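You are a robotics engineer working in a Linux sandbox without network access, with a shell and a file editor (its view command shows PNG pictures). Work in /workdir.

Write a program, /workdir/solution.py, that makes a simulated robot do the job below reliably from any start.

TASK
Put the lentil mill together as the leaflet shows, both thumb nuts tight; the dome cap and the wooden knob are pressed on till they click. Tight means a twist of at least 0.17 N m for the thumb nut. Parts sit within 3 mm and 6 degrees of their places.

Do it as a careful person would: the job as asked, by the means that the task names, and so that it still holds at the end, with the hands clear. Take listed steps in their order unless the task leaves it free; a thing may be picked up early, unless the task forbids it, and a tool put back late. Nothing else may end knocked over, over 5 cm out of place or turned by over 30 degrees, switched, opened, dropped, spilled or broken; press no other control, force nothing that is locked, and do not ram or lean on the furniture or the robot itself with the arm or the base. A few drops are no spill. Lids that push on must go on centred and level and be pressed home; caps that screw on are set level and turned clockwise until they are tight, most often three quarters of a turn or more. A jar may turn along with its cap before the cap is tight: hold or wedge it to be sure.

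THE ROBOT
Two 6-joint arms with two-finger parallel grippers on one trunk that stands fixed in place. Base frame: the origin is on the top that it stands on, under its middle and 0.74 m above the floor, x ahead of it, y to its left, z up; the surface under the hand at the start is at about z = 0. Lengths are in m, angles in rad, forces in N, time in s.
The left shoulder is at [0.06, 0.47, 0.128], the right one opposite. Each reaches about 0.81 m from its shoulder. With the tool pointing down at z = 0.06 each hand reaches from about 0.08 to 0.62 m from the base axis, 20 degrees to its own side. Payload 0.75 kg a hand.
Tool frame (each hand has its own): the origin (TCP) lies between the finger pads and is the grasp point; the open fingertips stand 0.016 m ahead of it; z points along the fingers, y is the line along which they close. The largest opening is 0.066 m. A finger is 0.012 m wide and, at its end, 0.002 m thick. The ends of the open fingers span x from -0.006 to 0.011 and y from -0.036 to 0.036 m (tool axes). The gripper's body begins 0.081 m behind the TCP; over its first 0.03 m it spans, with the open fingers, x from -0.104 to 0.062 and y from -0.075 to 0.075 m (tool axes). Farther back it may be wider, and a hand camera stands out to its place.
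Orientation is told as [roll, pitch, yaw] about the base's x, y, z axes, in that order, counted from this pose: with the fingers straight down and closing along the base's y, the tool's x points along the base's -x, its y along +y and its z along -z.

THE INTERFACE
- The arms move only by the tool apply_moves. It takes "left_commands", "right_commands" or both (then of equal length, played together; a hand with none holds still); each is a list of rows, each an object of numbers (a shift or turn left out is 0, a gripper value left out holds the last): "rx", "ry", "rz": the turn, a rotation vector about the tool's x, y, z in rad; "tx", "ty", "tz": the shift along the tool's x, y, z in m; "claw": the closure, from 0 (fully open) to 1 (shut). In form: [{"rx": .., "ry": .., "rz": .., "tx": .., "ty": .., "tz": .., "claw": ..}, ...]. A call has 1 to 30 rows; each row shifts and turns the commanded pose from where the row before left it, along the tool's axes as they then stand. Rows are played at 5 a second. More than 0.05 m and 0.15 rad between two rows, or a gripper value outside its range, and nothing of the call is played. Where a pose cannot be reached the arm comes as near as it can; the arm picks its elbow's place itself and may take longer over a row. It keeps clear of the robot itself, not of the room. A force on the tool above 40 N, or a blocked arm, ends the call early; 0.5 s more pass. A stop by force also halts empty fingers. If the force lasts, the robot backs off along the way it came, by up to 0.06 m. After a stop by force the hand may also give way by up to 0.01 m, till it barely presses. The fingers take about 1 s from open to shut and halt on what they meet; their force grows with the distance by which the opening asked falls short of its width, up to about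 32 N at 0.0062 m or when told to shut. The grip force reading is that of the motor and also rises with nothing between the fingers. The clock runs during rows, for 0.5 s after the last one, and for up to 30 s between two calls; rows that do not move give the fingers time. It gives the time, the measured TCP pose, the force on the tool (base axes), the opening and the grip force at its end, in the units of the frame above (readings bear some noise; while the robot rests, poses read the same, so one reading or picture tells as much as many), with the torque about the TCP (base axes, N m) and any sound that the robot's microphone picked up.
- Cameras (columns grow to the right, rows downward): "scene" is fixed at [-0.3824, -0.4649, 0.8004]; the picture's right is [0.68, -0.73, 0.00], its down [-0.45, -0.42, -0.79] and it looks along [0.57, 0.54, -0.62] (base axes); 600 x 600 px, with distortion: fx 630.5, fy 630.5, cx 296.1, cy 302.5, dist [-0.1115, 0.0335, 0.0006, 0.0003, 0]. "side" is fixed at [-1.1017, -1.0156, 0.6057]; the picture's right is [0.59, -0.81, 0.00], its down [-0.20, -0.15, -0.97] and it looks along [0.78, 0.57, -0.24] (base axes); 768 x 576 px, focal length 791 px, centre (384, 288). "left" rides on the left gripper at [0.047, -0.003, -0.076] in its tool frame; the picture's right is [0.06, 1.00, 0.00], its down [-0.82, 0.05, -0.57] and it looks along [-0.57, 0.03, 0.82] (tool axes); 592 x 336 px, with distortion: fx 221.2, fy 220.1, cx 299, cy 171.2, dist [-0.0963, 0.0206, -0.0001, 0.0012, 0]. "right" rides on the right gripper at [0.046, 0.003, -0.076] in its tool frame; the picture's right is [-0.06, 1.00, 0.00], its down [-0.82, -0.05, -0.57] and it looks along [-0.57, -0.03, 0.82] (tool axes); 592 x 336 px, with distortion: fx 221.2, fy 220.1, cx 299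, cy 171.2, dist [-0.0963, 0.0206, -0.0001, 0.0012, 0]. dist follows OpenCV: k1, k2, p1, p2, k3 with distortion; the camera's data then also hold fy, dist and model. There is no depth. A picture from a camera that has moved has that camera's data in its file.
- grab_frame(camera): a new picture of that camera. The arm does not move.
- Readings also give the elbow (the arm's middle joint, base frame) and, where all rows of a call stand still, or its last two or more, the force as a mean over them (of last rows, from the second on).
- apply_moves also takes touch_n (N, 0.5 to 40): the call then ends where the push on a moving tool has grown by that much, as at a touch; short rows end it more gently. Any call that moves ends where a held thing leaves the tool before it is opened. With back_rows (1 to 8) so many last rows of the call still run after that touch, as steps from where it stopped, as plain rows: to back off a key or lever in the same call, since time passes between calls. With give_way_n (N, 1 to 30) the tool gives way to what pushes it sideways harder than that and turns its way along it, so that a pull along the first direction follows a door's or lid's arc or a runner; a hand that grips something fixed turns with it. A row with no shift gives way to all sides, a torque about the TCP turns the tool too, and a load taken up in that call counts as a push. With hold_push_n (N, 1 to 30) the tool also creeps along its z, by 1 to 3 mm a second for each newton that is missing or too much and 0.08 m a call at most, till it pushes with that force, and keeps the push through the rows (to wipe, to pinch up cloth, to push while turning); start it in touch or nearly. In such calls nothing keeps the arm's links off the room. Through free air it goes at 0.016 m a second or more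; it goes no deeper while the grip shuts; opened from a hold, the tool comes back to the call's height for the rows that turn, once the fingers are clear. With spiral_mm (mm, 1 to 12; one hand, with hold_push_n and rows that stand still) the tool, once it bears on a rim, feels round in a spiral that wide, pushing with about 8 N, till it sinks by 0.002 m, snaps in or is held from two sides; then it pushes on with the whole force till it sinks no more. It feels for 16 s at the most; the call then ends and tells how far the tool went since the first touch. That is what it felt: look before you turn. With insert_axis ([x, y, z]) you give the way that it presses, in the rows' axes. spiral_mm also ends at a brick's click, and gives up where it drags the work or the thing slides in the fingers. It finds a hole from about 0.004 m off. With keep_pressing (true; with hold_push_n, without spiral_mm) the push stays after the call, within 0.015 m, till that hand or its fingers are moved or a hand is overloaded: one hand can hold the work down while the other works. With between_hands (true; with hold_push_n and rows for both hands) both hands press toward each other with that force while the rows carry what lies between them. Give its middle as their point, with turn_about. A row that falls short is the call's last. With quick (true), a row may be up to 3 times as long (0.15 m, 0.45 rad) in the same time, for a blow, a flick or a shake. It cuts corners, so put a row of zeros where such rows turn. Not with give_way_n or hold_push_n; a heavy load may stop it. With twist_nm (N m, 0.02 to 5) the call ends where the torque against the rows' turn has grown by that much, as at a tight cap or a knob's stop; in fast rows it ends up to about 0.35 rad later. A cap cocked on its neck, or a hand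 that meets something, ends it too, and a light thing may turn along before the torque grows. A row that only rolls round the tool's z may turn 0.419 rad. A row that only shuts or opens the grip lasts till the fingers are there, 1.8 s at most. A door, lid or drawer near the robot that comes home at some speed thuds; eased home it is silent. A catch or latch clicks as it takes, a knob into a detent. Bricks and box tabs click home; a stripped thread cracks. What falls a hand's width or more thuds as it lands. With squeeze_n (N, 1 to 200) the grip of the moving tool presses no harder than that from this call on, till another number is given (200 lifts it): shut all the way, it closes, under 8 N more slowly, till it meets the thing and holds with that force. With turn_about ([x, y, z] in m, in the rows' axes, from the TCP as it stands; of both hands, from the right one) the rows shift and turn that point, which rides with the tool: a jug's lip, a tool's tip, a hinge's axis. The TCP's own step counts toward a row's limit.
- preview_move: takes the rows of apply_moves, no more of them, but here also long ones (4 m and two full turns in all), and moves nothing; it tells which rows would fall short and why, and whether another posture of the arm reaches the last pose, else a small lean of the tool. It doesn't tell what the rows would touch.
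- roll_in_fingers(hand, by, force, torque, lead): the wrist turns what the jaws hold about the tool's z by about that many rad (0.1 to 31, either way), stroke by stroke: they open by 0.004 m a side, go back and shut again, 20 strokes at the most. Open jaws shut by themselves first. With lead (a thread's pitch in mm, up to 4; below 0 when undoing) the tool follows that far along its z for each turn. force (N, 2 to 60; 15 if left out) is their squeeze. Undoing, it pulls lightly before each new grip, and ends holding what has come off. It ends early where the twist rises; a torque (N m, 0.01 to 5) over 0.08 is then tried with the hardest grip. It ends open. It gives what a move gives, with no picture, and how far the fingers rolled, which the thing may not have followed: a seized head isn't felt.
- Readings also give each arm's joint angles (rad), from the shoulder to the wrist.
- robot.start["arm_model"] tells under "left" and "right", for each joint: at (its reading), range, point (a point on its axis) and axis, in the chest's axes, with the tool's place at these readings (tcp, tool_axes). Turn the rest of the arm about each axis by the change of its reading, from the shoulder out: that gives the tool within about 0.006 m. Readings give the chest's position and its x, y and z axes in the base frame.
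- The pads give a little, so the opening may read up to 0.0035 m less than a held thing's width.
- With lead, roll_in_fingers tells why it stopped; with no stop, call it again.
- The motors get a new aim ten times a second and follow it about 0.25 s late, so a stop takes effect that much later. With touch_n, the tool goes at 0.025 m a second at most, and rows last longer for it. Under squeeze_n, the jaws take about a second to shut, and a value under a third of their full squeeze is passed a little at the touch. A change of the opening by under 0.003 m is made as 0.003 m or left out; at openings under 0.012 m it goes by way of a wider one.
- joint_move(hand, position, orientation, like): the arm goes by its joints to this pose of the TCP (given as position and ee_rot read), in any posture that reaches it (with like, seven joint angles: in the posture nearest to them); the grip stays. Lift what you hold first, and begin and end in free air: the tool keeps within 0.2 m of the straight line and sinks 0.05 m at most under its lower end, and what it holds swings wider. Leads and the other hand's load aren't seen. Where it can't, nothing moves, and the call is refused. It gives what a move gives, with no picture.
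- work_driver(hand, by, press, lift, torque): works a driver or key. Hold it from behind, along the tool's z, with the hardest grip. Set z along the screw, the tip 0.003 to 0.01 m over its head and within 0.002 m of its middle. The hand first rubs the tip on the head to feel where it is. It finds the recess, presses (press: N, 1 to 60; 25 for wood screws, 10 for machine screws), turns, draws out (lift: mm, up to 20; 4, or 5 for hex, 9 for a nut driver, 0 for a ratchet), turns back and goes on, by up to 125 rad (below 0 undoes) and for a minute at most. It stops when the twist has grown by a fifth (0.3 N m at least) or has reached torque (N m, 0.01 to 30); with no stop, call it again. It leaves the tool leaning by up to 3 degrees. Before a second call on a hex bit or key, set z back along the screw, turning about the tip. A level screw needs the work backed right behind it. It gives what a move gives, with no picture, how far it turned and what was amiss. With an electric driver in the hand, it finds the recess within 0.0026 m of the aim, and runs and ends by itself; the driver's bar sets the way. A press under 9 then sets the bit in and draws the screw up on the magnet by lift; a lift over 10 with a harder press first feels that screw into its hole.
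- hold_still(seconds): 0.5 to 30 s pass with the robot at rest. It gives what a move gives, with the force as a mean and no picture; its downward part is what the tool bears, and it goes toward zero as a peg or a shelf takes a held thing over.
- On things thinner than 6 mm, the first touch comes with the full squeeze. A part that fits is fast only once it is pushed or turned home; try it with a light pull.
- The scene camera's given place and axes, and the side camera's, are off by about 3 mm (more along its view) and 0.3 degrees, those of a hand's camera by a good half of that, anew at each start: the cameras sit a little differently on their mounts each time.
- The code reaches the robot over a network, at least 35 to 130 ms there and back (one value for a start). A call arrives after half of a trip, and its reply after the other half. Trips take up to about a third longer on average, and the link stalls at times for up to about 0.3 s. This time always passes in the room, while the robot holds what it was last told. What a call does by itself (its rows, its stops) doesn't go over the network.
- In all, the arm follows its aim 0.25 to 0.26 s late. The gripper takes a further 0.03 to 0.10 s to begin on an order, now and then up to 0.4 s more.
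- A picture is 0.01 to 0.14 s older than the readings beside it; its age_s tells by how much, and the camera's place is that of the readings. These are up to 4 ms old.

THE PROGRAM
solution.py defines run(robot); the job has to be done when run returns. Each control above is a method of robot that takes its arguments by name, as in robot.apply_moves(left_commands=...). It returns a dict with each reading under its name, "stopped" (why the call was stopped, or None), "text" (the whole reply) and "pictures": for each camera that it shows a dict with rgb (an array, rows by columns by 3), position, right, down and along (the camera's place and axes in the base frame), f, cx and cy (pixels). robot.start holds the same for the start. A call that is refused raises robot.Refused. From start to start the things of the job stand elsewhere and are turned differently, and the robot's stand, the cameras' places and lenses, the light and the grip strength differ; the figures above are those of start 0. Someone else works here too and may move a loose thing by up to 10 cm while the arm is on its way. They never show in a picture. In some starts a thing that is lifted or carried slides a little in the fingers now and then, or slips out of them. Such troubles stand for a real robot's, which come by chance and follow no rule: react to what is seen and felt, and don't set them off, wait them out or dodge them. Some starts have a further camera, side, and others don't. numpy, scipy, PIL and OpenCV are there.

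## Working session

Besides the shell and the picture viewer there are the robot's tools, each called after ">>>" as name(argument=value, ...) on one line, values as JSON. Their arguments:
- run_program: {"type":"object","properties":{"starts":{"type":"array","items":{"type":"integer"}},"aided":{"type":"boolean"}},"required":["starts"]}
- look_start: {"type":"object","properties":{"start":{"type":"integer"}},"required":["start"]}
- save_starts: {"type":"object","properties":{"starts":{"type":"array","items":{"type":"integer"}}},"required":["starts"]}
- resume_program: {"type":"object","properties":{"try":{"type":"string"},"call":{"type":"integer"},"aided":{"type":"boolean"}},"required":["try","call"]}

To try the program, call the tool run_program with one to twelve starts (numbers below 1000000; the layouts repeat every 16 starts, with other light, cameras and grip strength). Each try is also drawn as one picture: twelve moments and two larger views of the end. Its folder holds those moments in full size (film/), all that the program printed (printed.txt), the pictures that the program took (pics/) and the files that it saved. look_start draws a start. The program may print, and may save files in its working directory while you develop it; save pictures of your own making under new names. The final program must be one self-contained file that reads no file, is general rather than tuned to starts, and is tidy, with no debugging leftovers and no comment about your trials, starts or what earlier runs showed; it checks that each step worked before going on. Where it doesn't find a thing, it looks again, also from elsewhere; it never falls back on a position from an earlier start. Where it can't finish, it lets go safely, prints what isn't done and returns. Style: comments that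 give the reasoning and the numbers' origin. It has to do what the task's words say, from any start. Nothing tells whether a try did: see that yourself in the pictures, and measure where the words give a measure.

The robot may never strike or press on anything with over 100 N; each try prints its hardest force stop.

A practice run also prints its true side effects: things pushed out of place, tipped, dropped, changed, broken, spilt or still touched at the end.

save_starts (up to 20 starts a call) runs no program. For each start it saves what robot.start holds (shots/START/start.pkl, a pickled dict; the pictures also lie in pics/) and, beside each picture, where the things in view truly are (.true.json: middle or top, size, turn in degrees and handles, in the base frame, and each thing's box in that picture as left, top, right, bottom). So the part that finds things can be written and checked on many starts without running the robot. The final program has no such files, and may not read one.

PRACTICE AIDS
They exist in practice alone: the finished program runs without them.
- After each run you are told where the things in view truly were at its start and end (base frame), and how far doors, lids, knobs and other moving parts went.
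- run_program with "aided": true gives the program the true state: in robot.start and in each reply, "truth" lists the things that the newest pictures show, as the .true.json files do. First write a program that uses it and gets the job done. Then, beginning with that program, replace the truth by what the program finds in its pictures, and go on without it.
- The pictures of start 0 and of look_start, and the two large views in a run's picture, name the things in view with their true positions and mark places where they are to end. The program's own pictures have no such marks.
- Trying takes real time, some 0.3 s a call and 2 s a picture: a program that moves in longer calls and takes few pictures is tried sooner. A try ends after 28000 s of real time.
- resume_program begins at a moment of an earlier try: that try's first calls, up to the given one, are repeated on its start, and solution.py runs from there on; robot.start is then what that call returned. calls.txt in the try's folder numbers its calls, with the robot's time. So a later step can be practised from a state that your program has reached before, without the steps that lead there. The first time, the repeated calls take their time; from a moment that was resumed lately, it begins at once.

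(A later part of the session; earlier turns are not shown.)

```bash
cd /workdir && ls && wc -l src/*.py && cat build.sh && cat ed.py
```

```text
bias.py
big.py
build.sh
dev.py
dev.txt
devlog.py
droop.py
e0.py
e1.py
e2.py
e3.py
e4.py
e5.py
e6.py
e7.py
e8.py
e9.py
ed.py
embed.py
fake.py
fing1.py
fr1.py
fr2.py
k_fit.py
kin0.py
lib0.py
lib1.py
lib2.py
m_fit.py
m_fit2.py
m_try.py
mill_all.py
mill_xy.py
noise.py
off.py
old
p1.py
p2.py
p3.py
p4.py
p5.py
p6.py
p7.py
p8.py
p9.py
pics
pm.py
q1.py
q2.py
q3.py
q4.py
q5.py
q6.py
q7.py
q8.py
r1.py
rep.py
runs
shots
show.sh
sim.py
sim2.py
solution.py
src
start0
t1.py
t10.py
t11.py
t12.py
t2.py
t3.py
t4.py
t5.py
t6.py
t7.py
t8.py
t9.py
tab.py
tmp
v1.py
vw.py
   264 src/a_geom.py
   218 src/b_models.py
   281 src/c_vision.py
    83 src/d_kin.py
    84 src/e_rig.py
   235 src/f_arm.py
   224 src/g_plan.py
   424 src/h_find.py
   231 src/i_hand.py
   341 src/j_job.py
   195 src/k_steps.py
  2580 total
#!/bin/sh
cat src/[a-y]_*.py devlog.py $1 > solution.py
def sub(f,a,b,n=1):
    f='/workdir/'+(f if '/' in f or f.startswith('dev') else 'src/'+f);s=open(f).read();assert s.count(a)==n,(f,a,s.count(a));open(f,'w').write(s.replace(a,b))
def between(f,a,b,new):
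    "replace from a up to (not including) b; b=None: to the end"
    f='/workdir/'+(f if '/' in f or f.startswith('dev') else 'src/'+f);s=open(f).read();assert s.count(a)==1,(f,a,s.count(a));i=s.index(a);j=len(s) if b is None else s.index(b,i+1)
    open(f,'w').write(s[:i]+new+s[j:])
```

```bash
cd /workdir && cat src/j_job.py
```

```text
# ----------------------------------------------------------------------------
# Fitting a part
# ----------------------------------------------------------------------------

# The point of a part that meets its counterpart first (mm above its origin).
MOUTHS = {SPINDLE: -12, HOPPER: 26.2}
NUT_PITCH, NUT_TURNS = 0.001, 6   # from the thread's start to the seat
HOME_GAP = 0.0025   # a part that has come as near as this to its seat drops onto it when let go
TIGHT = 0.17   # N m
WRIST_END = 2.95   # rad; its range ends at 3.14


def clicked(sounds):
    return any(word in sounds for word in ('snap', 'click'))


class Fitting(Handling):
    """Bringing each part to its seat."""

    def take_aim(self, arm):
        """Looks at the held part and the mill together; gives the part's place."""
        shot, seat = arm.look(), arm.held.seat
        self.sight_held(shot, arm)
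        mill = Sight(shot, MILL, inverse(shot.pose) @ self.rig.mill, belief(shot, 0.0005, 0.002),
                     others=self.screens(shot, MILL))
        log_sight('aim', arm.held, mill, shot, gap(mill.place, self.rig.mill) * 1e3)  # DEV
        base = mill.place if mill.score > 0.35 else self.rig.mill
        if arm.held.kind is not KNOB:
            return base @ seat
        pin = apply(self.sight_crank(shot, base), PIN_TOP)
        return frame(pin - WAYS_IN[KNOB][0] * MM * UP, (base @ seat)[:3, :3])

    def sight_crank(self, shot, mill, bends=(0.0,)):
        """The crank turns freely, and the spindle has a millimetre of play: it is where the picture shows it."""
        crank = self.part(CRANK)
        guesses = [mill @ crank.seat @ frame(yaw=t) @ CRANK_SAG @ frame(R=turn((0, bend, 0)))
                   for t in np.linspace(-0.3, 0.3, 13) for bend in bends]
        sight = seek(shot, CAPPED_CRANK, guesses, belief(shot, (0.001, 0.001, 0.0007), (0.01, 0.01, 0.1)), 3,
                     self.screens(shot, crank, self.part(CAP)), 3 * len(bends))
        log_sight('crank', crank, sight, shot, sight and gap(sight.place, mill @ crank.seat @ CRANK_SAG) * 1e3)  # DEV
        if not sight or sight.score < 0.35:
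            raise Trouble('the crank is not made out')
        crank.place = sight.place
        return sight.place

    def height(self, arm, place):
        """How far the held part is above its place."""
        return (arm.pose @ arm.grip)[2, 3] - place[2, 3]

    def wiggle(self, arm, place, below, twist):
        """Feels for the way in till the held part has sunk to below; a keyed part is also tried turned by twist."""
        for attempt, turned in enumerate((0, twist, -twist)):
            level = self.height(arm, place)
            if level < below:
                return True
            if attempt:
                over = lifted(place, level + 0.002) @ frame(yaw=turned) @ inverse(arm.grip)
                arm.glide(lifted(arm.pose, 0.002), speed=0.02)
                arm.glide(over, speed=0.02)
                arm.dip(self.height(arm, place) - level + 0.002)
            if self.height(arm, place) > below:
                arm.feel(6, 4 + attempt)
            log('   wiggle', attempt, gap(arm.pose @ arm.grip, place) * 1e3, arm.force)  # DEV
        return self.height(arm, place) < below

    def lower(self, arm):
        """Brings the held part over its seat and into its first close fit; gives its place."""
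        kind = arm.held.kind
        over, gates = WAYS_IN[kind]
        self.travel(arm, lifted(self.rig.mill @ arm.held.seat, over * MM + 0.012) @ inverse(arm.grip))
        place = self.take_aim(arm)
        # The last look and the fine setting are made in free air, just over the first thing it could touch.
        free = {CONE: 86, HOPPER: 39.8, COLLAR: 30, CRANK: 19.7}.get(kind, gates[0]) * MM + 0.003
        arm.glide(lifted(place, free) @ inverse(arm.grip), rest=2)
        place = self.take_aim(arm)
        mouth = apply(arm.grip, (0, 0, MOUTHS.get(kind, 0) * MM))
        arm.poise(lifted(place, gates[0] * MM) @ inverse(arm.grip), mouth, free - gates[0] * MM, 0.7 * MM)
        log('   over', gap(arm.pose @ arm.grip, place) * 1e3)  # DEV
        arm.dip(self.height(arm, place) - gates[0] * MM + 0.005)
        log('   dipped', gap(arm.pose @ arm.grip, place) * 1e3, arm.force, sound(arm))  # DEV
        return place

    def release(self, arm, place, state='fitted'):
        part = arm.held
        self.let_go(arm, state)
        part.place = place

    def sink(self, arm, place, level):
        arm.glide(lifted(place, level) @ inverse(arm.grip), speed=0.025,
                  start=lifted(place, self.height(arm, place)) @ inverse(arm.grip))
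        log('   sunk', level * 1e3, gap(arm.pose @ arm.grip, place) * 1e3, arm.force, sound(arm))  # DEV

    def slide_down(self, arm, place):
        """Takes a part that only rests on its seat through its close fits."""
        kind = arm.held.kind
        twist = {CONE: 0.08, HOPPER: 0.02, CRANK: 0.06, RING: 0.05}.get(kind, 0.0)
        for number, gate in enumerate(np.array(WAYS_IN[kind][1]) * MM):
            if number and self.height(arm, place) > gate - 0.002:
                self.sink(arm, place, gate - 0.005)
            if not self.wiggle(arm, place, gate - 0.002, twist):
                if number:
                    # It is threaded on and can't fall off; let go, it levels itself and may slide on.
                    self.release(arm, lifted(place, gate), 'perched')
                raise Trouble('the %s does not go on' % kind.name)
        self.sink(arm, place, -0.003)
        self.sight_held(arm.look(), arm)
        level = self.height(arm, place)
        if level > HOME_GAP:
            self.release(arm, lifted(place, level), 'perched')
            raise Trouble('the %s does not go all the way down' % kind.name)
        self.release(arm, place)

    # ---- the drawer

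    def slide_in(self, arm):
        """The drawer's back end is set on the plinth's ledge and slid in as far as the fingers can follow."""
        part = arm.held
        self.travel(arm, self.drawer_pose(arm, self.rig.mill @ part.seat, (-0.095, 0, 0.02)))
        place = self.take_aim(arm)
        arm.glide(self.drawer_pose(arm, place, (-0.0915, 0, 0.007)), speed=0.03, rest=2)
        place = self.take_aim(arm)
        arm.poise(self.drawer_pose(arm, place, (-0.0915, 0, 0.001)), apply(arm.grip, (0.087, 0, 0)), 0.006, 1.0 * MM)
        arm.dip(arm.pose[2, 3] - self.drawer_pose(arm, place, (-0.0915, 0, 0.0005))[2, 3])
        log('   on ledge', gap(arm.pose @ arm.grip, place) * 1e3, arm.force)  # DEV
        reached = self.feed(arm, place, -0.041, 0.0035)
        if reached < -0.055:
            arm.glide(self.drawer_pose(arm, place, (-0.1, 0, 0.002)), speed=0.03)
            raise Trouble('the drawer does not go in')
        self.let_go(arm, 'perched', play=0.01)
        part.place = place @ frame((reached, 0, 0))

    def push_drawer(self, part):
        """Takes the half-open drawer by its knob and slides it home."""
        arm, place = self.left, self.rig.mill @ part.seat
        grip = frame((-0.021, 0, 0.028), HAND_DOWN) @ frame((-DRAWER_KNOB.ahead, 0, 0))
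        self.make_way(arm)
        self.travel(arm, lifted(part.place @ grip, 0.035), DRAWER_KNOB.jaws)
        shot = arm.look()
        guesses = [part.place] + [place @ frame((x, 0, 0)) for x in np.arange(-0.08, 0.001, 0.01)]
        sight = seek(shot, DRAWER.model, guesses, belief(shot, (0.005, 0.001, 0.001), 0.01), 6, self.screens(shot, part), 3)
        log_sight('loose', part, sight, shot)  # DEV
        if not sight or sight.score < 0.3:
            part.lose()
            raise Trouble('the drawer is not in its opening')
        part.place = place @ frame(((inverse(place) @ sight.place)[0, 3], 0, 0))
        arm.glide(lifted(part.place @ grip, 0.03), rest=0)
        self.grasp(arm, part, part.place, DRAWER_KNOB, grip)
        try:
            self.feed(arm, place, 0.0, 0.0015)
            self.sight_held(arm.look(), arm)
        finally:
            out = (inverse(place) @ arm.pose @ arm.grip)[0, 3]
            arm.relax()
            arm.fingers(0.027)
            arm.held, part.state, part.place = None, 'perched', place @ frame((out, 0, 0))
            arm.glide(nudge(arm.pose, np.r_[-0.008 * place[:3, 0] + 0.07 * UP, 0, 0, 0]))
        log('   home', out * 1e3)  # DEV
        if out < -0.0022:
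            raise Trouble('the drawer does not go home')
        part.state, part.place = 'fitted', place

    def drawer_pose(self, arm, place, offset):
        """The tool's pose for the drawer at offset from its place.

        The opening is only 2 mm higher than the drawer. So it goes in with its back end 3 mm low, which
        then surely lies on the ledge (it turns in the fingers as need be), and is levelled once inside.
        """
        pivot = frame(DRAWER.hold.point)
        pitch = np.interp(offset[0], (-0.08, -0.055), (0.045, 0.005))
        return place @ frame(offset) @ pivot @ frame(R=turn((0, pitch, 0))) @ inverse(arm.grip @ pivot)

    def feed(self, arm, place, end, tolerance):
        """Slides the held drawer on toward end, step by step, steering it along; gives how far it came.

        Its front is kept 1.2 mm high: else its back end would rise against the spindle's bearing.
        """
        track = np.array([0, 0, 0.0012])
        steer, sideways = track.copy(), [0.0018, -0.0018, 0.0032, -0.0032, 0.0]

        def where():
            return apply(inverse(place) @ arm.pose @ arm.grip, DRAWER.hold.point) - DRAWER.hold.point

        def slide(x):
            arm.glide(self.drawer_pose(arm, place, steer + (x, 0, 0)), speed=0.025,
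                      start=self.drawer_pose(arm, place, steer + (where()[0], 0, 0)))

        while True:
            before = where()[0]
            last = end - before < 0.016
            slide(end + (0.007 if end == 0 else 0.003) if last else before + 0.013)
            at = where()
            log('   fed', at * 1e3, steer * 1e3, arm.force)  # DEV
            stuck = last or at[0] - before < 0.005
            if stuck and (at[0] > end - tolerance or not sideways):
                return at[0]
            steer[1:] += 0.6 * (track - at)[1:]
            if stuck:
                slide(at[0] - 0.006)
                # At the opening it has met one of the sides; farther in, the bearing.
                change = sideways.pop(0) - track[1]
                change = np.array([0, change, 0] if at[0] < -0.08 else [0, 0, 0.0007])
                track, steer = track + change, steer + change
            steer = steer.clip(track - 0.003, track + 0.003)

    # ---- the thumb nuts

    def regrip(self, arm, place, level):
        """Lets go of the nut, turns the hand back above it, and grips it again on the stud's axis.

        Gives the twist that the empty wrist's own friction reads as.
        """
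        arm.fingers(NUT_ON_STUD.width + 0.006)
        arm.dip(-0.011, 0.03)
        arm.anchor()
        arm.roll(-WRIST_END * arm.chain.senses[5])
        friction = -arm.twist
        tool = lifted(frame(place[:3, 3]) @ grip_pose(NUT_ON_STUD, yaw_of(arm.pose @ frame(R=HAND_DOWN)), 0.0), level)
        arm.poise(tool, (0, 0, 0.012), 0.011, 1.2 * MM)
        arm.dip(arm.pose[2, 3] - tool[2, 3], 0.03)
        log('   regrip', friction, arm.miss(tool, (0, 0, 0.012)) * 1e3, gap(tool, arm.pose)[3:] * 1e3)  # DEV
        arm.fingers(0.0)
        if not NUT_ON_STUD.fits(arm.opening):
            raise Trouble('the nut is not in the fingers')
        arm.grip = inverse(arm.pose) @ lifted(place, level)
        return friction

    def tighten(self, arm, friction):
        """Turns on in small steps till the nut takes well over TIGHT; gives the most that it took."""
        twists = [0.0]
        for _ in range(18):
            arm.roll(arm.aim_q[5] + 0.04 * arm.chain.senses[5], twist_nm=1.0)
            twists.append(arm.twist - friction)
            # Readings scatter by 0.03 N m, so two in a row count. The pads slip at about 0.35 N m.
            if np.mean(twists[-2:]) > 0.28 or arm.reply['stopped']:
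                break
        log('   tighten', friction, ' '.join('%.2f' % t for t in twists), brief(arm))  # DEV
        return np.convolve(twists, (0.5, 0.5)).max()

    def screw_on(self, arm, place):
        """Turns the nut down in strokes of the wrist, and tightens it."""
        if not self.wiggle(arm, place, 0.009, 0.0):
            raise Trouble('the nut does not go onto its stud')
        part, clockwise, frictions = arm.held, arm.chain.senses[5], []
        turns = NUT_TURNS - np.clip(part.place[2, 3] - place[2, 3] - 0.0015, 0, None) / NUT_PITCH if part.on_stud else 0.0
        part.on_stud = True
        try:
            if abs(arm.grip[0, 3]) > 0.002 or turns > 0:
                frictions.append(self.regrip(arm, place, (NUT_TURNS - max(0.0, turns)) * NUT_PITCH))
            for _ in range(14):
                # Quick as far as the thread is sure to run free, then slowly, so that the stop comes gently.
                start, free = arm.q[5] * clockwise, (NUT_TURNS - 0.3 - turns) * 2 * np.pi
                for end, step in ((min(WRIST_END, start + free), 0.4), (WRIST_END, 0.12)):
                    if end > arm.q[5] * clockwise + 0.05 and not arm.reply['stopped']:
                        arm.roll(end * clockwise, step, twist_nm=0.08)
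                turns += (arm.q[5] * clockwise - start) / (2 * np.pi)
                stopped = arm.reply['stopped']
                log('   rolled', turns, arm.twist, arm.force, arm.opening * 1e3, brief(arm))  # DEV
                frictions.append(self.regrip(arm, place, max(0.0, NUT_TURNS - turns) * NUT_PITCH))
                if stopped and self.tighten(arm, np.median(frictions)) > TIGHT + 0.06 and NUT_ON_STUD.fits(arm.opening):
                    break
            else:
                raise Trouble('the nut does not get tight')
        finally:
            self.release(arm, place, 'perched')
        part.state = 'fitted'

    # ---- the cap and the knob

    def press_on(self, arm, place):
        """The cap slides on freely, and clicks under a push of some 10 N."""
        for push in (8, 14, 20, 26):
            arm.feel(push, 4)
            log('   pressed', push, gap(arm.pose @ arm.grip, place) * 1e3, arm.force, arm.heard)  # DEV
            if clicked(arm.heard):
                return self.release(arm, place)
        raise Trouble('the cap does not click')

    def set_knob(self, arm, place):
        """Only slides the knob onto its pin: pushed from above, the crank would prise the cap off."""
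        self.sink(arm, place, 0.0015)
        # Were it on top of the pin, it would have bent the crank down.
        pin = apply(self.sight_crank(arm.look(), self.rig.mill, (0, 0.05, 0.1, 0.15, 0.2)), PIN_TOP)
        log('   knob on', self.height(arm, place) * 1e3, (pin[2] - (arm.pose @ arm.grip)[2, 3]) * 1e3)  # DEV
        if (arm.pose @ arm.grip)[2, 3] > pin[2] - 0.006:
            raise Trouble('the knob does not go onto its pin')
        self.release(arm, place, 'perched')

    def pinch_knob(self, knob):
        """The right hand, held level, presses the knob home: one finger on it, one under the crank."""
        arm = self.right
        self.make_way(arm)
        stack = KNOB_HEIGHT + 0.0115   # from the crank's underside to the knob's top
        middle = (KNOB_HEIGHT - stack / 2) * UP
        ahead = unit((knob.place[:3, 3] - arm.chain.shoulder) * (1, 1, 0))
        R = np.array([np.cross(UP, ahead), UP, ahead]).T

        def tool(back, up=0.0):
            return frame(knob.place[:3, 3] + middle - R @ (0.002, -up, 0.007 + back), R)

        def aim_from(back):
            """Sights the knob, and gives the shift that would turn the crank to its place."""
            arm.glide(tool(back), speed=0.08, rest=2)
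            shot = arm.look()
            self.sight_mill(shot)
            sight = seek(shot, KNOB.model, [knob.place], belief(shot, (0.004, 0.001, 0.003), 0.02), 10,
                         self.screens(shot, knob))
            log_sight('loose', knob, sight, shot, sight and gap(sight.place, knob.place) * 1e3)  # DEV
            if not sight or sight.score < 0.33:
                knob.lose()
                raise Trouble('the knob is not on the crank')
            knob.place = upright(sight.place)
            return self.rig.mill[:3, 0] * (knob.seat - inverse(self.rig.mill) @ knob.place)[0, 3]

        high = arm.need(tool(0.06, 0.11))
        ready, home = self.cruising(arm, high), False
        self.travel(arm, ready, 0.056)
        arm.anchor(high)
        try:
            aim_from(0.055)
            for _ in range(4):
                swing = aim_from(0.025)
                if home and np.linalg.norm(swing) < 0.003:
                    knob.state = 'fitted'
                    return
                arm.arrive(tool(0.0), -0.006 * ahead)
                arm.fingers(0.0)
                log('   pinched', arm.opening * 1e3, swing * 1e3, arm.heard)  # DEV
                # Short of its click the knob stands 1.5 mm higher; the pads give by 1 mm.
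                home = clicked(self.left.heard + arm.heard) and abs(arm.opening - stack + 0.001) < 0.002
                if np.linalg.norm(swing) > 0.002:
                    arm.glide(nudge(arm.pose, np.r_[swing, 0, 0, 0]), speed=0.01)
                    knob.place = nudge(knob.place, np.r_[swing, 0, 0, 0])
                arm.relax()
                arm.fingers(0.056)
            raise Trouble('the knob does not click')
        finally:
            arm.glide(tool(0.055), width=0.056)
            arm.glide(tool(0.06, 0.11), speed=0.08)
            arm.anchor(ready)
```

```bash
cd /workdir && cat src/k_steps.py src/i_hand.py
```

```text
# ----------------------------------------------------------------------------
# The job, step by step, and what to do after a mishap
# ----------------------------------------------------------------------------

ROUNDS = 20   # moves and mishaps allowed for one step


class Job(Fitting):

    first_shots = ()   # those of the calibration, which also serve the first search

    def shift(self, part, plan):
        log('  shift', part.kind.name, plan.arm.side, part.kind.holds.index(plan.hold), plan.strain, plan.place[:2, 3] * 1e3)  # DEV
        if self.take(part, plan):
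            self.set_down(plan.arm, plan.place)

    def in_lane(self, part):
        if part.kind is DRAWER or self.part(DRAWER).state == 'fitted':
            return False
        return cKDTree(self.lane()[:, :2]).query(part.cloud[:, :2])[0].min() < 0.006

    def hemmed_in(self, part):
        """Whether the parts still to be fitted before it would leave no good way to take a loose part."""
        coming = [apply(self.rig.mill @ other.seat, other.kind.cloud) for other in self.parts[:self.parts.index(part)]]
        grips = [grip for grip in grips_for(part.kind, part.kind.holds[:1], *[part.place[2, :3]] * 2) if grip.strain < 0.7]

        def within_reach(planner):
            return any(planner.on_table(arm, part.place, grip) < 1.5 for grip in grips for arm in self.arms)

        return not within_reach(Planner(self, part, coming)) and within_reach(Planner(self, part))

    def free(self, part):
        """Shifts a neighbour of a part that the fingers can't get at."""
        gaps = {other: cKDTree(part.cloud[:, :2]).query(other.cloud[:, :2])[0].min()
                for other in self.those('loose') if other is not part}
        for other in sorted(gaps, key=gaps.get):
            plan = Planner(self, other).shift(part) if gaps[other] < 0.04 else NO_PLAN
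            if plan is not NO_PLAN:
                return self.shift(other, plan)
        raise Trouble('no grip suits the %s' % part.kind.name)

    def fetch(self, part):
        """One move toward having a loose part in the left hand: it may first be shifted, and so may others."""
        for other in self.those('loose'):
            if other is not part and (self.in_lane(other) or self.hemmed_in(other)):
                plan = Planner(self, other).shift()
                if plan is not NO_PLAN:
                    return self.shift(other, plan)
                if self.in_lane(other):
                    return self.free(other)
        planner = Planner(self, part)
        plan = planner.to_seat(part.place)
        # The spindle is safest in its block: on the table it has only its journal to stand on.
        reluctance = 4.0 if part.kind is SPINDLE else 0.5
        if plan.strain > reluctance + 0.7:
            detour = planner.shift()
            if detour.strain + reluctance < plan.strain:
                return self.shift(part, detour)
        if plan is NO_PLAN:
            return self.free(part)
        log('  plan', part.kind.name, plan.strain, [np.degrees(Rotation.from_matrix((p @ plan.grip)[:3, :3] @ HAND_DOWN).as_euler('xyz'))[1:] for p in (part.place, plan.place)])  # DEV
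        if self.take(part, plan):
            part.seat, part.on_stud = inverse(self.rig.mill) @ plan.place, False
            self.left.heard = self.right.heard = ''

    def seat_part(self, place):
        """Takes the held part from its first close fit to its place."""
        way = {NUT: self.screw_on, CAP: self.press_on, KNOB: self.set_knob}.get(self.left.held.kind, self.slide_down)
        way(self.left, place)

    def sight_perched(self, shot, part):
        """Fits a part that is on its spindle or stud, at whatever height and heading it rests there."""
        kind, place = part.kind, self.rig.mill @ part.seat
        levels = np.array((0, 3, 6) + WAYS_IN[kind][1]) * MM
        turns = wrap(np.arange(0, 2 * np.pi / kind.fold, 0.1), 2 * np.pi / kind.fold) if kind.fold else (0,)
        # Below its last close fit it can only be headed the right way.
        guesses = [lifted(place, level) @ frame(yaw=t) for level in levels for t in (turns if level >= levels[-1] else (0,))]
        return seek(shot, kind.model, guesses, belief(shot, (0.0008, 0.0008, 0.003), (0.02, 0.02, 0.1)), 2,
                    self.screens(shot, part), 6)

    def take_up_again(self, part):
        """Looks at a part that was left on the mill, and goes on with it if it is not home."""
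        arm, kind, place = self.left, part.kind, self.rig.mill @ part.seat
        plan = Planner(self, part).to_seat(place, (0,))
        if plan is NO_PLAN:
            raise Trouble('no grip suits the %s where it is' % kind.name)
        self.make_way(arm)
        self.travel(arm, lifted(place @ plan.grip, WAYS_IN[kind][0] * MM + 0.015), plan.hold.jaws)
        shot = arm.look()
        sight = self.sight_perched(shot, part)
        log_sight('loose', part, sight, shot, sight and gap(sight.place, place) * 1e3)  # DEV
        if not sight or sight.score < 0.42:
            part.lose()
            raise Trouble('the %s is not on the mill' % kind.name)
        part.place = place
        part.place = part.alike(sight.place)
        off = gap(part.place, place)
        if kind not in (NUT, CAP) and off[2] < HOME_GAP and np.abs(off[3:]).max() < 0.06:
            part.state, part.place = 'fitted', place
            return
        arm.glide(lifted(upright(part.place) @ plan.grip, 0.02))
        self.grasp(arm, part, upright(part.place), plan.hold, plan.grip)
        if not part.on_stud:
            arm.dip(0.004)
        self.seat_part(place)

    def take_stock(self):
        """After a mishap: notes what has left the fingers, and gets the hands free and into free air."""
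        for arm in self.arms:
            part = arm.held
            if part:
                arm.relax()
                arm.fingers(0.0)
                place = self.rig.mill @ part.seat
                if arm.opening > 0.001:
                    self.sight_held(arm.look(), arm)
                else:
                    arm.held, part.place = None, arm.pose @ arm.grip
                    part.lose()
                    log('   DROPPED', part.kind.name, part.place[:3, 3] * 1e3)  # DEV
                    if np.hypot(*gap(part.place, place)[:2]) < (0.085 if part.kind is DRAWER else 0.01):
                        part.place, part.state = place, 'perched'
            self.rise_clear(arm)
            if arm.held:
                self.put_aside(arm)   # on the table it stands level again, and can be taken afresh

    def advance(self, part):
        """Does the next thing that the step with this part calls for."""
        if part.state == 'held' and part.kind is DRAWER:
            self.slide_in(self.left)
        elif part.state == 'held':
            self.seat_part(self.lower(self.left))
        elif self.those('missing'):
            shots, self.first_shots = self.first_shots, ()
            self.search(shots)
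        elif part.state == 'loose':
            self.fetch(part)
        else:
            {DRAWER: self.push_drawer, KNOB: self.pinch_knob}.get(part.kind, self.take_up_again)(part)

    def prepare(self):
        for arm in self.arms:
            arm.anchor(arm.home)
        self.find_furniture()
        self.first_shots = self.calibrate(self.right) + self.calibrate(self.left)
        for shot in self.first_shots:
            self.rig.place(shot)
        self.refine_leaflet(self.first_shots)
        log_rig(self)  # DEV

    def assemble(self):
        rounds, troubled = dict.fromkeys(self.parts, 0), False
        while len(self.those('fitted')) < len(self.parts):
            part = next(part for part in self.parts if part.state != 'fitted')
            rounds[part] += 1
            if rounds[part] > ROUNDS:
                raise Trouble('too many mishaps with the %s' % part.kind.name)
            log_round(self, part, rounds[part], troubled)  # DEV
            try:
                if troubled:
                    self.take_stock()
                troubled = False
                self.advance(part)
            except (Trouble, self.robot.Refused) as trouble:
                log('TROUBLE', str(trouble)[:200], [f'{f.name}:{f.lineno}' for f in traceback.extract_tb(trouble.__traceback__)][1:])  # DEV
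                print('Mishap with the %s: %s' % (part.kind.name, str(trouble).partition(';')[0]))
                rounds[part] += ROUNDS // 3 * isinstance(trouble, NotFound)
                troubled = True
            if 'pop' in self.left.heard + self.right.heard and self.part(CAP).state == 'fitted':
                # The cap has been prised off its catch.
                self.part(CAP).state, self.left.heard, self.right.heard = 'perched', '', ''

    def withdraw(self):
        """Leaves the hands empty and clear of everything, as far as that can be done safely."""
        for action in (self.take_stock, lambda: self.make_way(self.left), lambda: self.make_way(self.right)):
            try:
                action()
            except (Trouble, self.robot.Refused) as trouble:
                print('On withdrawing: %s' % trouble)


def run(robot):
    robot = Counted(robot)  # DEV
    job = Job(robot)
    try:
        job.prepare()
        job.assemble()
    except (Trouble, robot.Refused) as trouble:
        print('Giving up: %s' % trouble)
    finally:
        job.withdraw()
    undone = [part.kind.name for part in job.parts if part.state != 'fitted']
    print('Not fitted: ' + ', '.join(undone) if undone else 'The mill is put together.')


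# ----------------------------------------------------------------------------
# Taking a part, and putting it down
# ----------------------------------------------------------------------------

# A way to carry a part: the hand takes it by hold with the tool at grip (part's frame) and brings it to place.
Plan = namedtuple('Plan', 'strain arm hold grip place')
NO_PLAN = Plan(np.inf, None, None, None, None)


def easiest(*plans):
    return min(plans, key=lambda plan: plan.strain)


def headroom(kind, place, grip):
    """How far above its grip the hand waits: the fingertips 15 mm over the part."""
    return kind.top(place) - apply(place @ grip, FINGER_TIP)[:, 2].min() + 0.015


def headings(kind, up, count=12):
    """Poses all round in which a part rests at the origin with its direction up pointing up."""
    axis = np.cross(up, UP)
    R = turn(unit(axis + (0, 1e-9, 0)) * np.arctan2(np.linalg.norm(axis), up[2]))
    return [frame(yaw=yaw) @ kind.resting(R) for yaw in 2 * half_turn(count)]


def next_ups(kind, up):
    """The directions to turn up next, for a fallen part that has up pointing up: the hand can tip it by 95 degrees."""
    if up[2] > -0.15:
        return [UP]
    if kind is CRANK:
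        # On its back, the fingers can't get at its pin; set down askew, it rolls onto its side.
        return [unit((up[0], side, -0.87)) for side in (-0.5, 0.5)]
    return [side for side in (turn((0, 0, t))[0] for t in 2 * half_turn(12)) if side @ up > -0.1]


class Planner:
    """Weighs the ways to take one part, with everything else where it is now, and remembers what it has weighed."""

    def __init__(self, bench, part, more=()):
        self.bench, self.part, self.kind = bench, part, part.kind
        self.clutter, self.known = bench.clutter(part, more), {}

    def recall(self, weigh, arm, place, grip):
        key = weigh, arm, grip.hold, np.round(place @ grip.tool + 1e-7, 4).tobytes()
            self.known[key] = weigh(arm, place, grip)

    def on_table(self, arm, place, grip):
        # Across the drawer the jaws have only 5 mm to spare, which can't be helped.
        points = np.vstack([self.clutter, apply(place, self.kind.cloud)]) if grip.hold.width < 0.05 else self.clutter
        return self.bench.strain(arm, place @ grip.tool, grip.hold.jaws, points, headroom(self.kind, place, grip.tool))

    def on_mill(self, arm, place, grip):
        if self.kind is DRAWER:
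            return max(self.bench.strain(arm, place @ frame((x, 0, 0)) @ grip.tool, FULL_OPENING, self.clutter, 0.04)
                       for x in (-0.095, -0.041))
        return self.bench.strain(arm, place @ grip.tool, grip.hold.width + 0.008, self.clutter,
                                 WAYS_IN[self.kind][0] * MM + 0.015)

    def carry(self, arm, start, grips, ends, weigh_end, onward=None, best=NO_PLAN):
        """The easiest plan from start to one of ends, or best; onward gives the strain of what follows an end."""
        for grip in grips:
            if best.strain < grip.strain + 0.2:
                break
            first = grip.strain + self.recall(self.on_table, arm, start, grip)
            for end in ends if first < best.strain else ():
                strain = first + self.recall(weigh_end, arm, end, grip)
                if strain < best.strain:
                    best = easiest(best, Plan(strain + (onward(end) if onward else 0), arm, grip.hold, grip.tool, end))
        return best

    def to_seat(self, start, turns=None):
        """The left hand fits every part: the mill stands within its easy reach, but not within the right one's."""
        if not stands(start):
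            return NO_PLAN
        seat = self.bench.rig.mill @ self.part.seat
        ends = [seat @ frame(yaw=t) for t in (self.kind.turns() if turns is None else turns)]
        if 'grips' not in self.known:
            self.known['grips'] = grips_for(self.kind, self.kind.holds[:1])
        return self.carry(self.bench.left, start, self.known['grips'], ends, self.on_mill)

    def to_table(self, start, ups, spots, onward=None):
        """The easiest plan to bring the part to one of spots, the first ones rather, with one of ups pointing up."""
        ways = [(grips_for(self.kind, self.kind.holds, start[2, :3], up), headings(self.kind, up)) for up in ups]
        best = NO_PLAN
        for number, spot in enumerate(spots):
            if best.strain < 1 + 0.3 * number:
                break
            for grips, poses in ways:
                for arm in self.bench.arms:
                    best = self.carry(arm, start, grips, [frame(spot) @ pose for pose in poses], self.on_table, onward, best)
        return best

    def onward(self, place):
        """The strain of the move that would follow from place."""
        alike = place[:3, 3] if stands(place) and not self.kind.fold else place
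        key = np.round(alike, 3).tobytes()
            self.known[key] = (self.to_seat(place) if stands(place) else self.to_table(
                place, next_ups(self.kind, place[2, :3]), [place[:3, 3] * (1, 1, 0)])).strain

    def shift(self, shunned=None):
        """The easiest plan to set the part where it can be taken on from; a fallen one is tipped if that can be done."""
        start, spots = self.part.place, self.bench.spots(self.part)
        if shunned:
            spots = [spot for spot in spots if np.linalg.norm(spot - shunned.place[:3, 3]) > 0.1]
        plan = NO_PLAN if stands(start) else self.to_table(start, next_ups(self.kind, start[2, :3]), spots[:8])
        return plan if plan.strain < 4 else easiest(plan, self.to_table(start, [start[2, :3]], spots, self.onward))


class Handling(Finder):
    """Picking up and setting down, each checked by eye and by the fingers' opening."""

    def lane(self):
        """The table that the drawer and the fingers on its sides pass over."""
        return apply(self.rig.mill, lattice((-0.175, -0.062), (-0.042, 0.042), 0.0, 0.006))

    def spots(self, part):
        """Free places on the table, those nearest to the middle between the arms first."""
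        keep_lane = part.kind is not DRAWER and self.part(DRAWER).state != 'fitted'
        clutter = self.clutter(part, [self.lane()] if keep_lane else [])
        tree = cKDTree(clutter[clutter[:, 2] < 0.13, :2])
        places = lattice((0.14, 0.46), (-0.12, 0.42), 0.0, 0.02)
        radius = np.hypot(*apply(part.kind.resting(part.place[:3, :3]), part.kind.cloud).T[:2]).max()
        spare = tree.query(places[:, :2])[0] - radius
        cost = np.linalg.norm(places - (0.22, 0.04, 0), axis=1) - 2 * np.minimum(spare, 0.05)
        spots = []
        for index in np.argsort(cost):
            if spare[index] > 0.012 and all(np.linalg.norm(places[index] - spot) > 0.035 for spot in spots):
                spots.append(places[index])
        return spots[:25]

    def sight_loose(self, shot, part, reach):
        """Where a part on the table is, within reach px of where it was thought to be; None if it isn't there."""
        kind = part.kind
        turns = half_turn(8) / 2 if kind.fold == 4 else half_turn(12) if kind is RING else (0,)
        guesses = [part.place @ frame(yaw=t) for t in turns]
        if kind.fold in (1, 2) or not stands(part.place):
            guesses += [nudge(part.place, np.r_[0, 0, 0, 0, 0, t]) for t in (-0.15, 0.15)]
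        sight = self.sight_on_table(shot, kind, guesses, 0.02, reach)
        log_sight('loose', part, sight, shot)  # DEV
        if not sight or sight.score < 0.36:
            return None
        return part.alike(upright(sight.place) if stands(part.place) else sight.place)

    def sight_held(self, shot, arm, first=False):
        """Corrects the held part's pose in the hand."""
        mount, model, others = self.rig.mount(arm.side), arm.held.kind.model, self.screens(shot, arm.held)
        spread = ((0.0012, 0.0006, 0.001), (0.005, 0.005, 0.1)) if first else ((0.001, 0.0005, 0.0005), (0.005, 0.008, 0.03))
        sight = Sight(shot, model, inverse(mount) @ arm.grip, belief(shot, *spread, mount[:3, :3]), others=others)
        # It may also have slid down in the fingers, or turned between them. Such a looser fit
        # scores up to 0.11 better by chance alone, and 0.3 or more when the part has moved.
        pads = frame((0.002, 0, 0.009))
        guesses = [shot.tool @ frame((0, 0, slide)) @ pads @ frame(R=turn((0, t, 0))) @ inverse(pads) @ arm.grip
                   for slide in (-0.004, 0, 0.004, 0.008) for t in (0, -0.12, 0.12, -0.24, 0.24)]
        slid = seek(shot, model, guesses, belief(shot, (0.003, 0.0005, 0.003), (0.005, 0.1, 0.03), mount[:3, :3]),
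                    5, others, 5)
        if slid and slid.score > sight.score + 0.13:
            log('   SLID', sight.score)  # DEV
            sight = slid
        log_sight('held', arm.held, sight, shot, gap(mount @ sight.pose, arm.grip) * 1e3)  # DEV
        if sight.score > 0.3:
            arm.grip = mount @ sight.pose

    def grasp(self, arm, part, place, hold, grip):
        """From just above a part at place, brings the tool to grip (part's frame) and closes the fingers."""
        arm.arrive(place @ grip, 0.005 * UP)
        arm.fingers(0.0)
        log('   opening', arm.opening * 1e3, hold.width * 1e3, arm.reply[arm.side + '_finger_force'])  # DEV
        if not hold.fits(arm.opening):
            part.lose()
            arm.fingers(hold.jaws)
            raise Trouble('the fingers did not close on the %s' % part.kind.name)
        # The fingers have centred it; it still stands where it did, which tells its height and its lean.
        shot = arm.look()
        arm.held, arm.hold, arm.grip, part.state = part, hold, inverse(shot.tool) @ place, 'held'
        arm.grip[:3, 3] -= (0, apply(arm.grip, hold.point)[1], 0)
        self.sight_held(shot, arm, first=True)

    def take(self, part, plan):
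        """Picks up a loose part. Returns False, with the part's place corrected, if it lies otherwise than planned."""
        arm, planned, rise = plan.arm, part.place, headroom(part.kind, part.place, plan.grip)
        self.make_way(arm)
        self.travel(arm, lifted(planned @ plan.grip, rise), plan.hold.jaws)
        for reach in (24, 8):
            place = self.sight_loose(arm.look(), part, reach)
            if place is None:
                part.state = 'missing'
                raise Trouble('the %s is not where it was' % part.kind.name)
            self.put(part, part.kind.grounded(place, planned))
            if np.hypot(*gap(place, planned)[:2]) > 0.012 or abs(gap(place, planned)[5]) > 0.15:
                return False
            over = lifted(place @ plan.grip, rise)
            if np.hypot(*gap(over, arm.pose)[:2]) < 0.004 and abs(gap(over, arm.pose)[5]) < 0.05:
                break
            arm.glide(over, rest=2)
        self.grasp(arm, part, place, plan.hold, plan.grip)
        arm.glide(lifted(arm.pose, 0.03), rest=0)
        return True

    def let_go(self, arm, state, play=0.008):
        """Opens the fingers a little and draws the hand straight up."""
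        part = arm.held
        part.place = arm.pose @ arm.grip
        arm.relax()
        arm.fingers(min(FULL_OPENING, arm.hold.width + play))
        arm.held, part.state = None, state
        self.rise_clear(arm)

    def set_down(self, arm, place):
        """Stands the held part on the table."""
        part = arm.held
        self.travel(arm, lifted(place, 0.025) @ inverse(arm.grip))
        self.sight_held(arm.look(), arm)
        arm.glide(lifted(place, -0.002) @ inverse(arm.grip), speed=0.03)
        log('   set down', gap(place, arm.pose @ arm.grip) * 1e3)  # DEV
        self.let_go(arm, 'loose', play=0.012)
        part.place = part.kind.grounded(part.place, place)
        if part.tumbled:
            part.lose()   # it may have rolled, or fallen over again

    def put_aside(self, arm):
        """Sets the held part down wherever there is room, the same way up as it was taken."""
        part, grip = arm.held, Grip(0, arm.hold, inverse(arm.grip))
        planner, poses = Planner(self, part), headings(part.kind, UP if stands(part.place) else part.place[2, :3])
        places = [frame(spot) @ pose for spot in self.spots(part) for pose in poses]
        self.set_down(arm, min(places, key=lambda place: planner.on_table(arm, place, grip)))
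```

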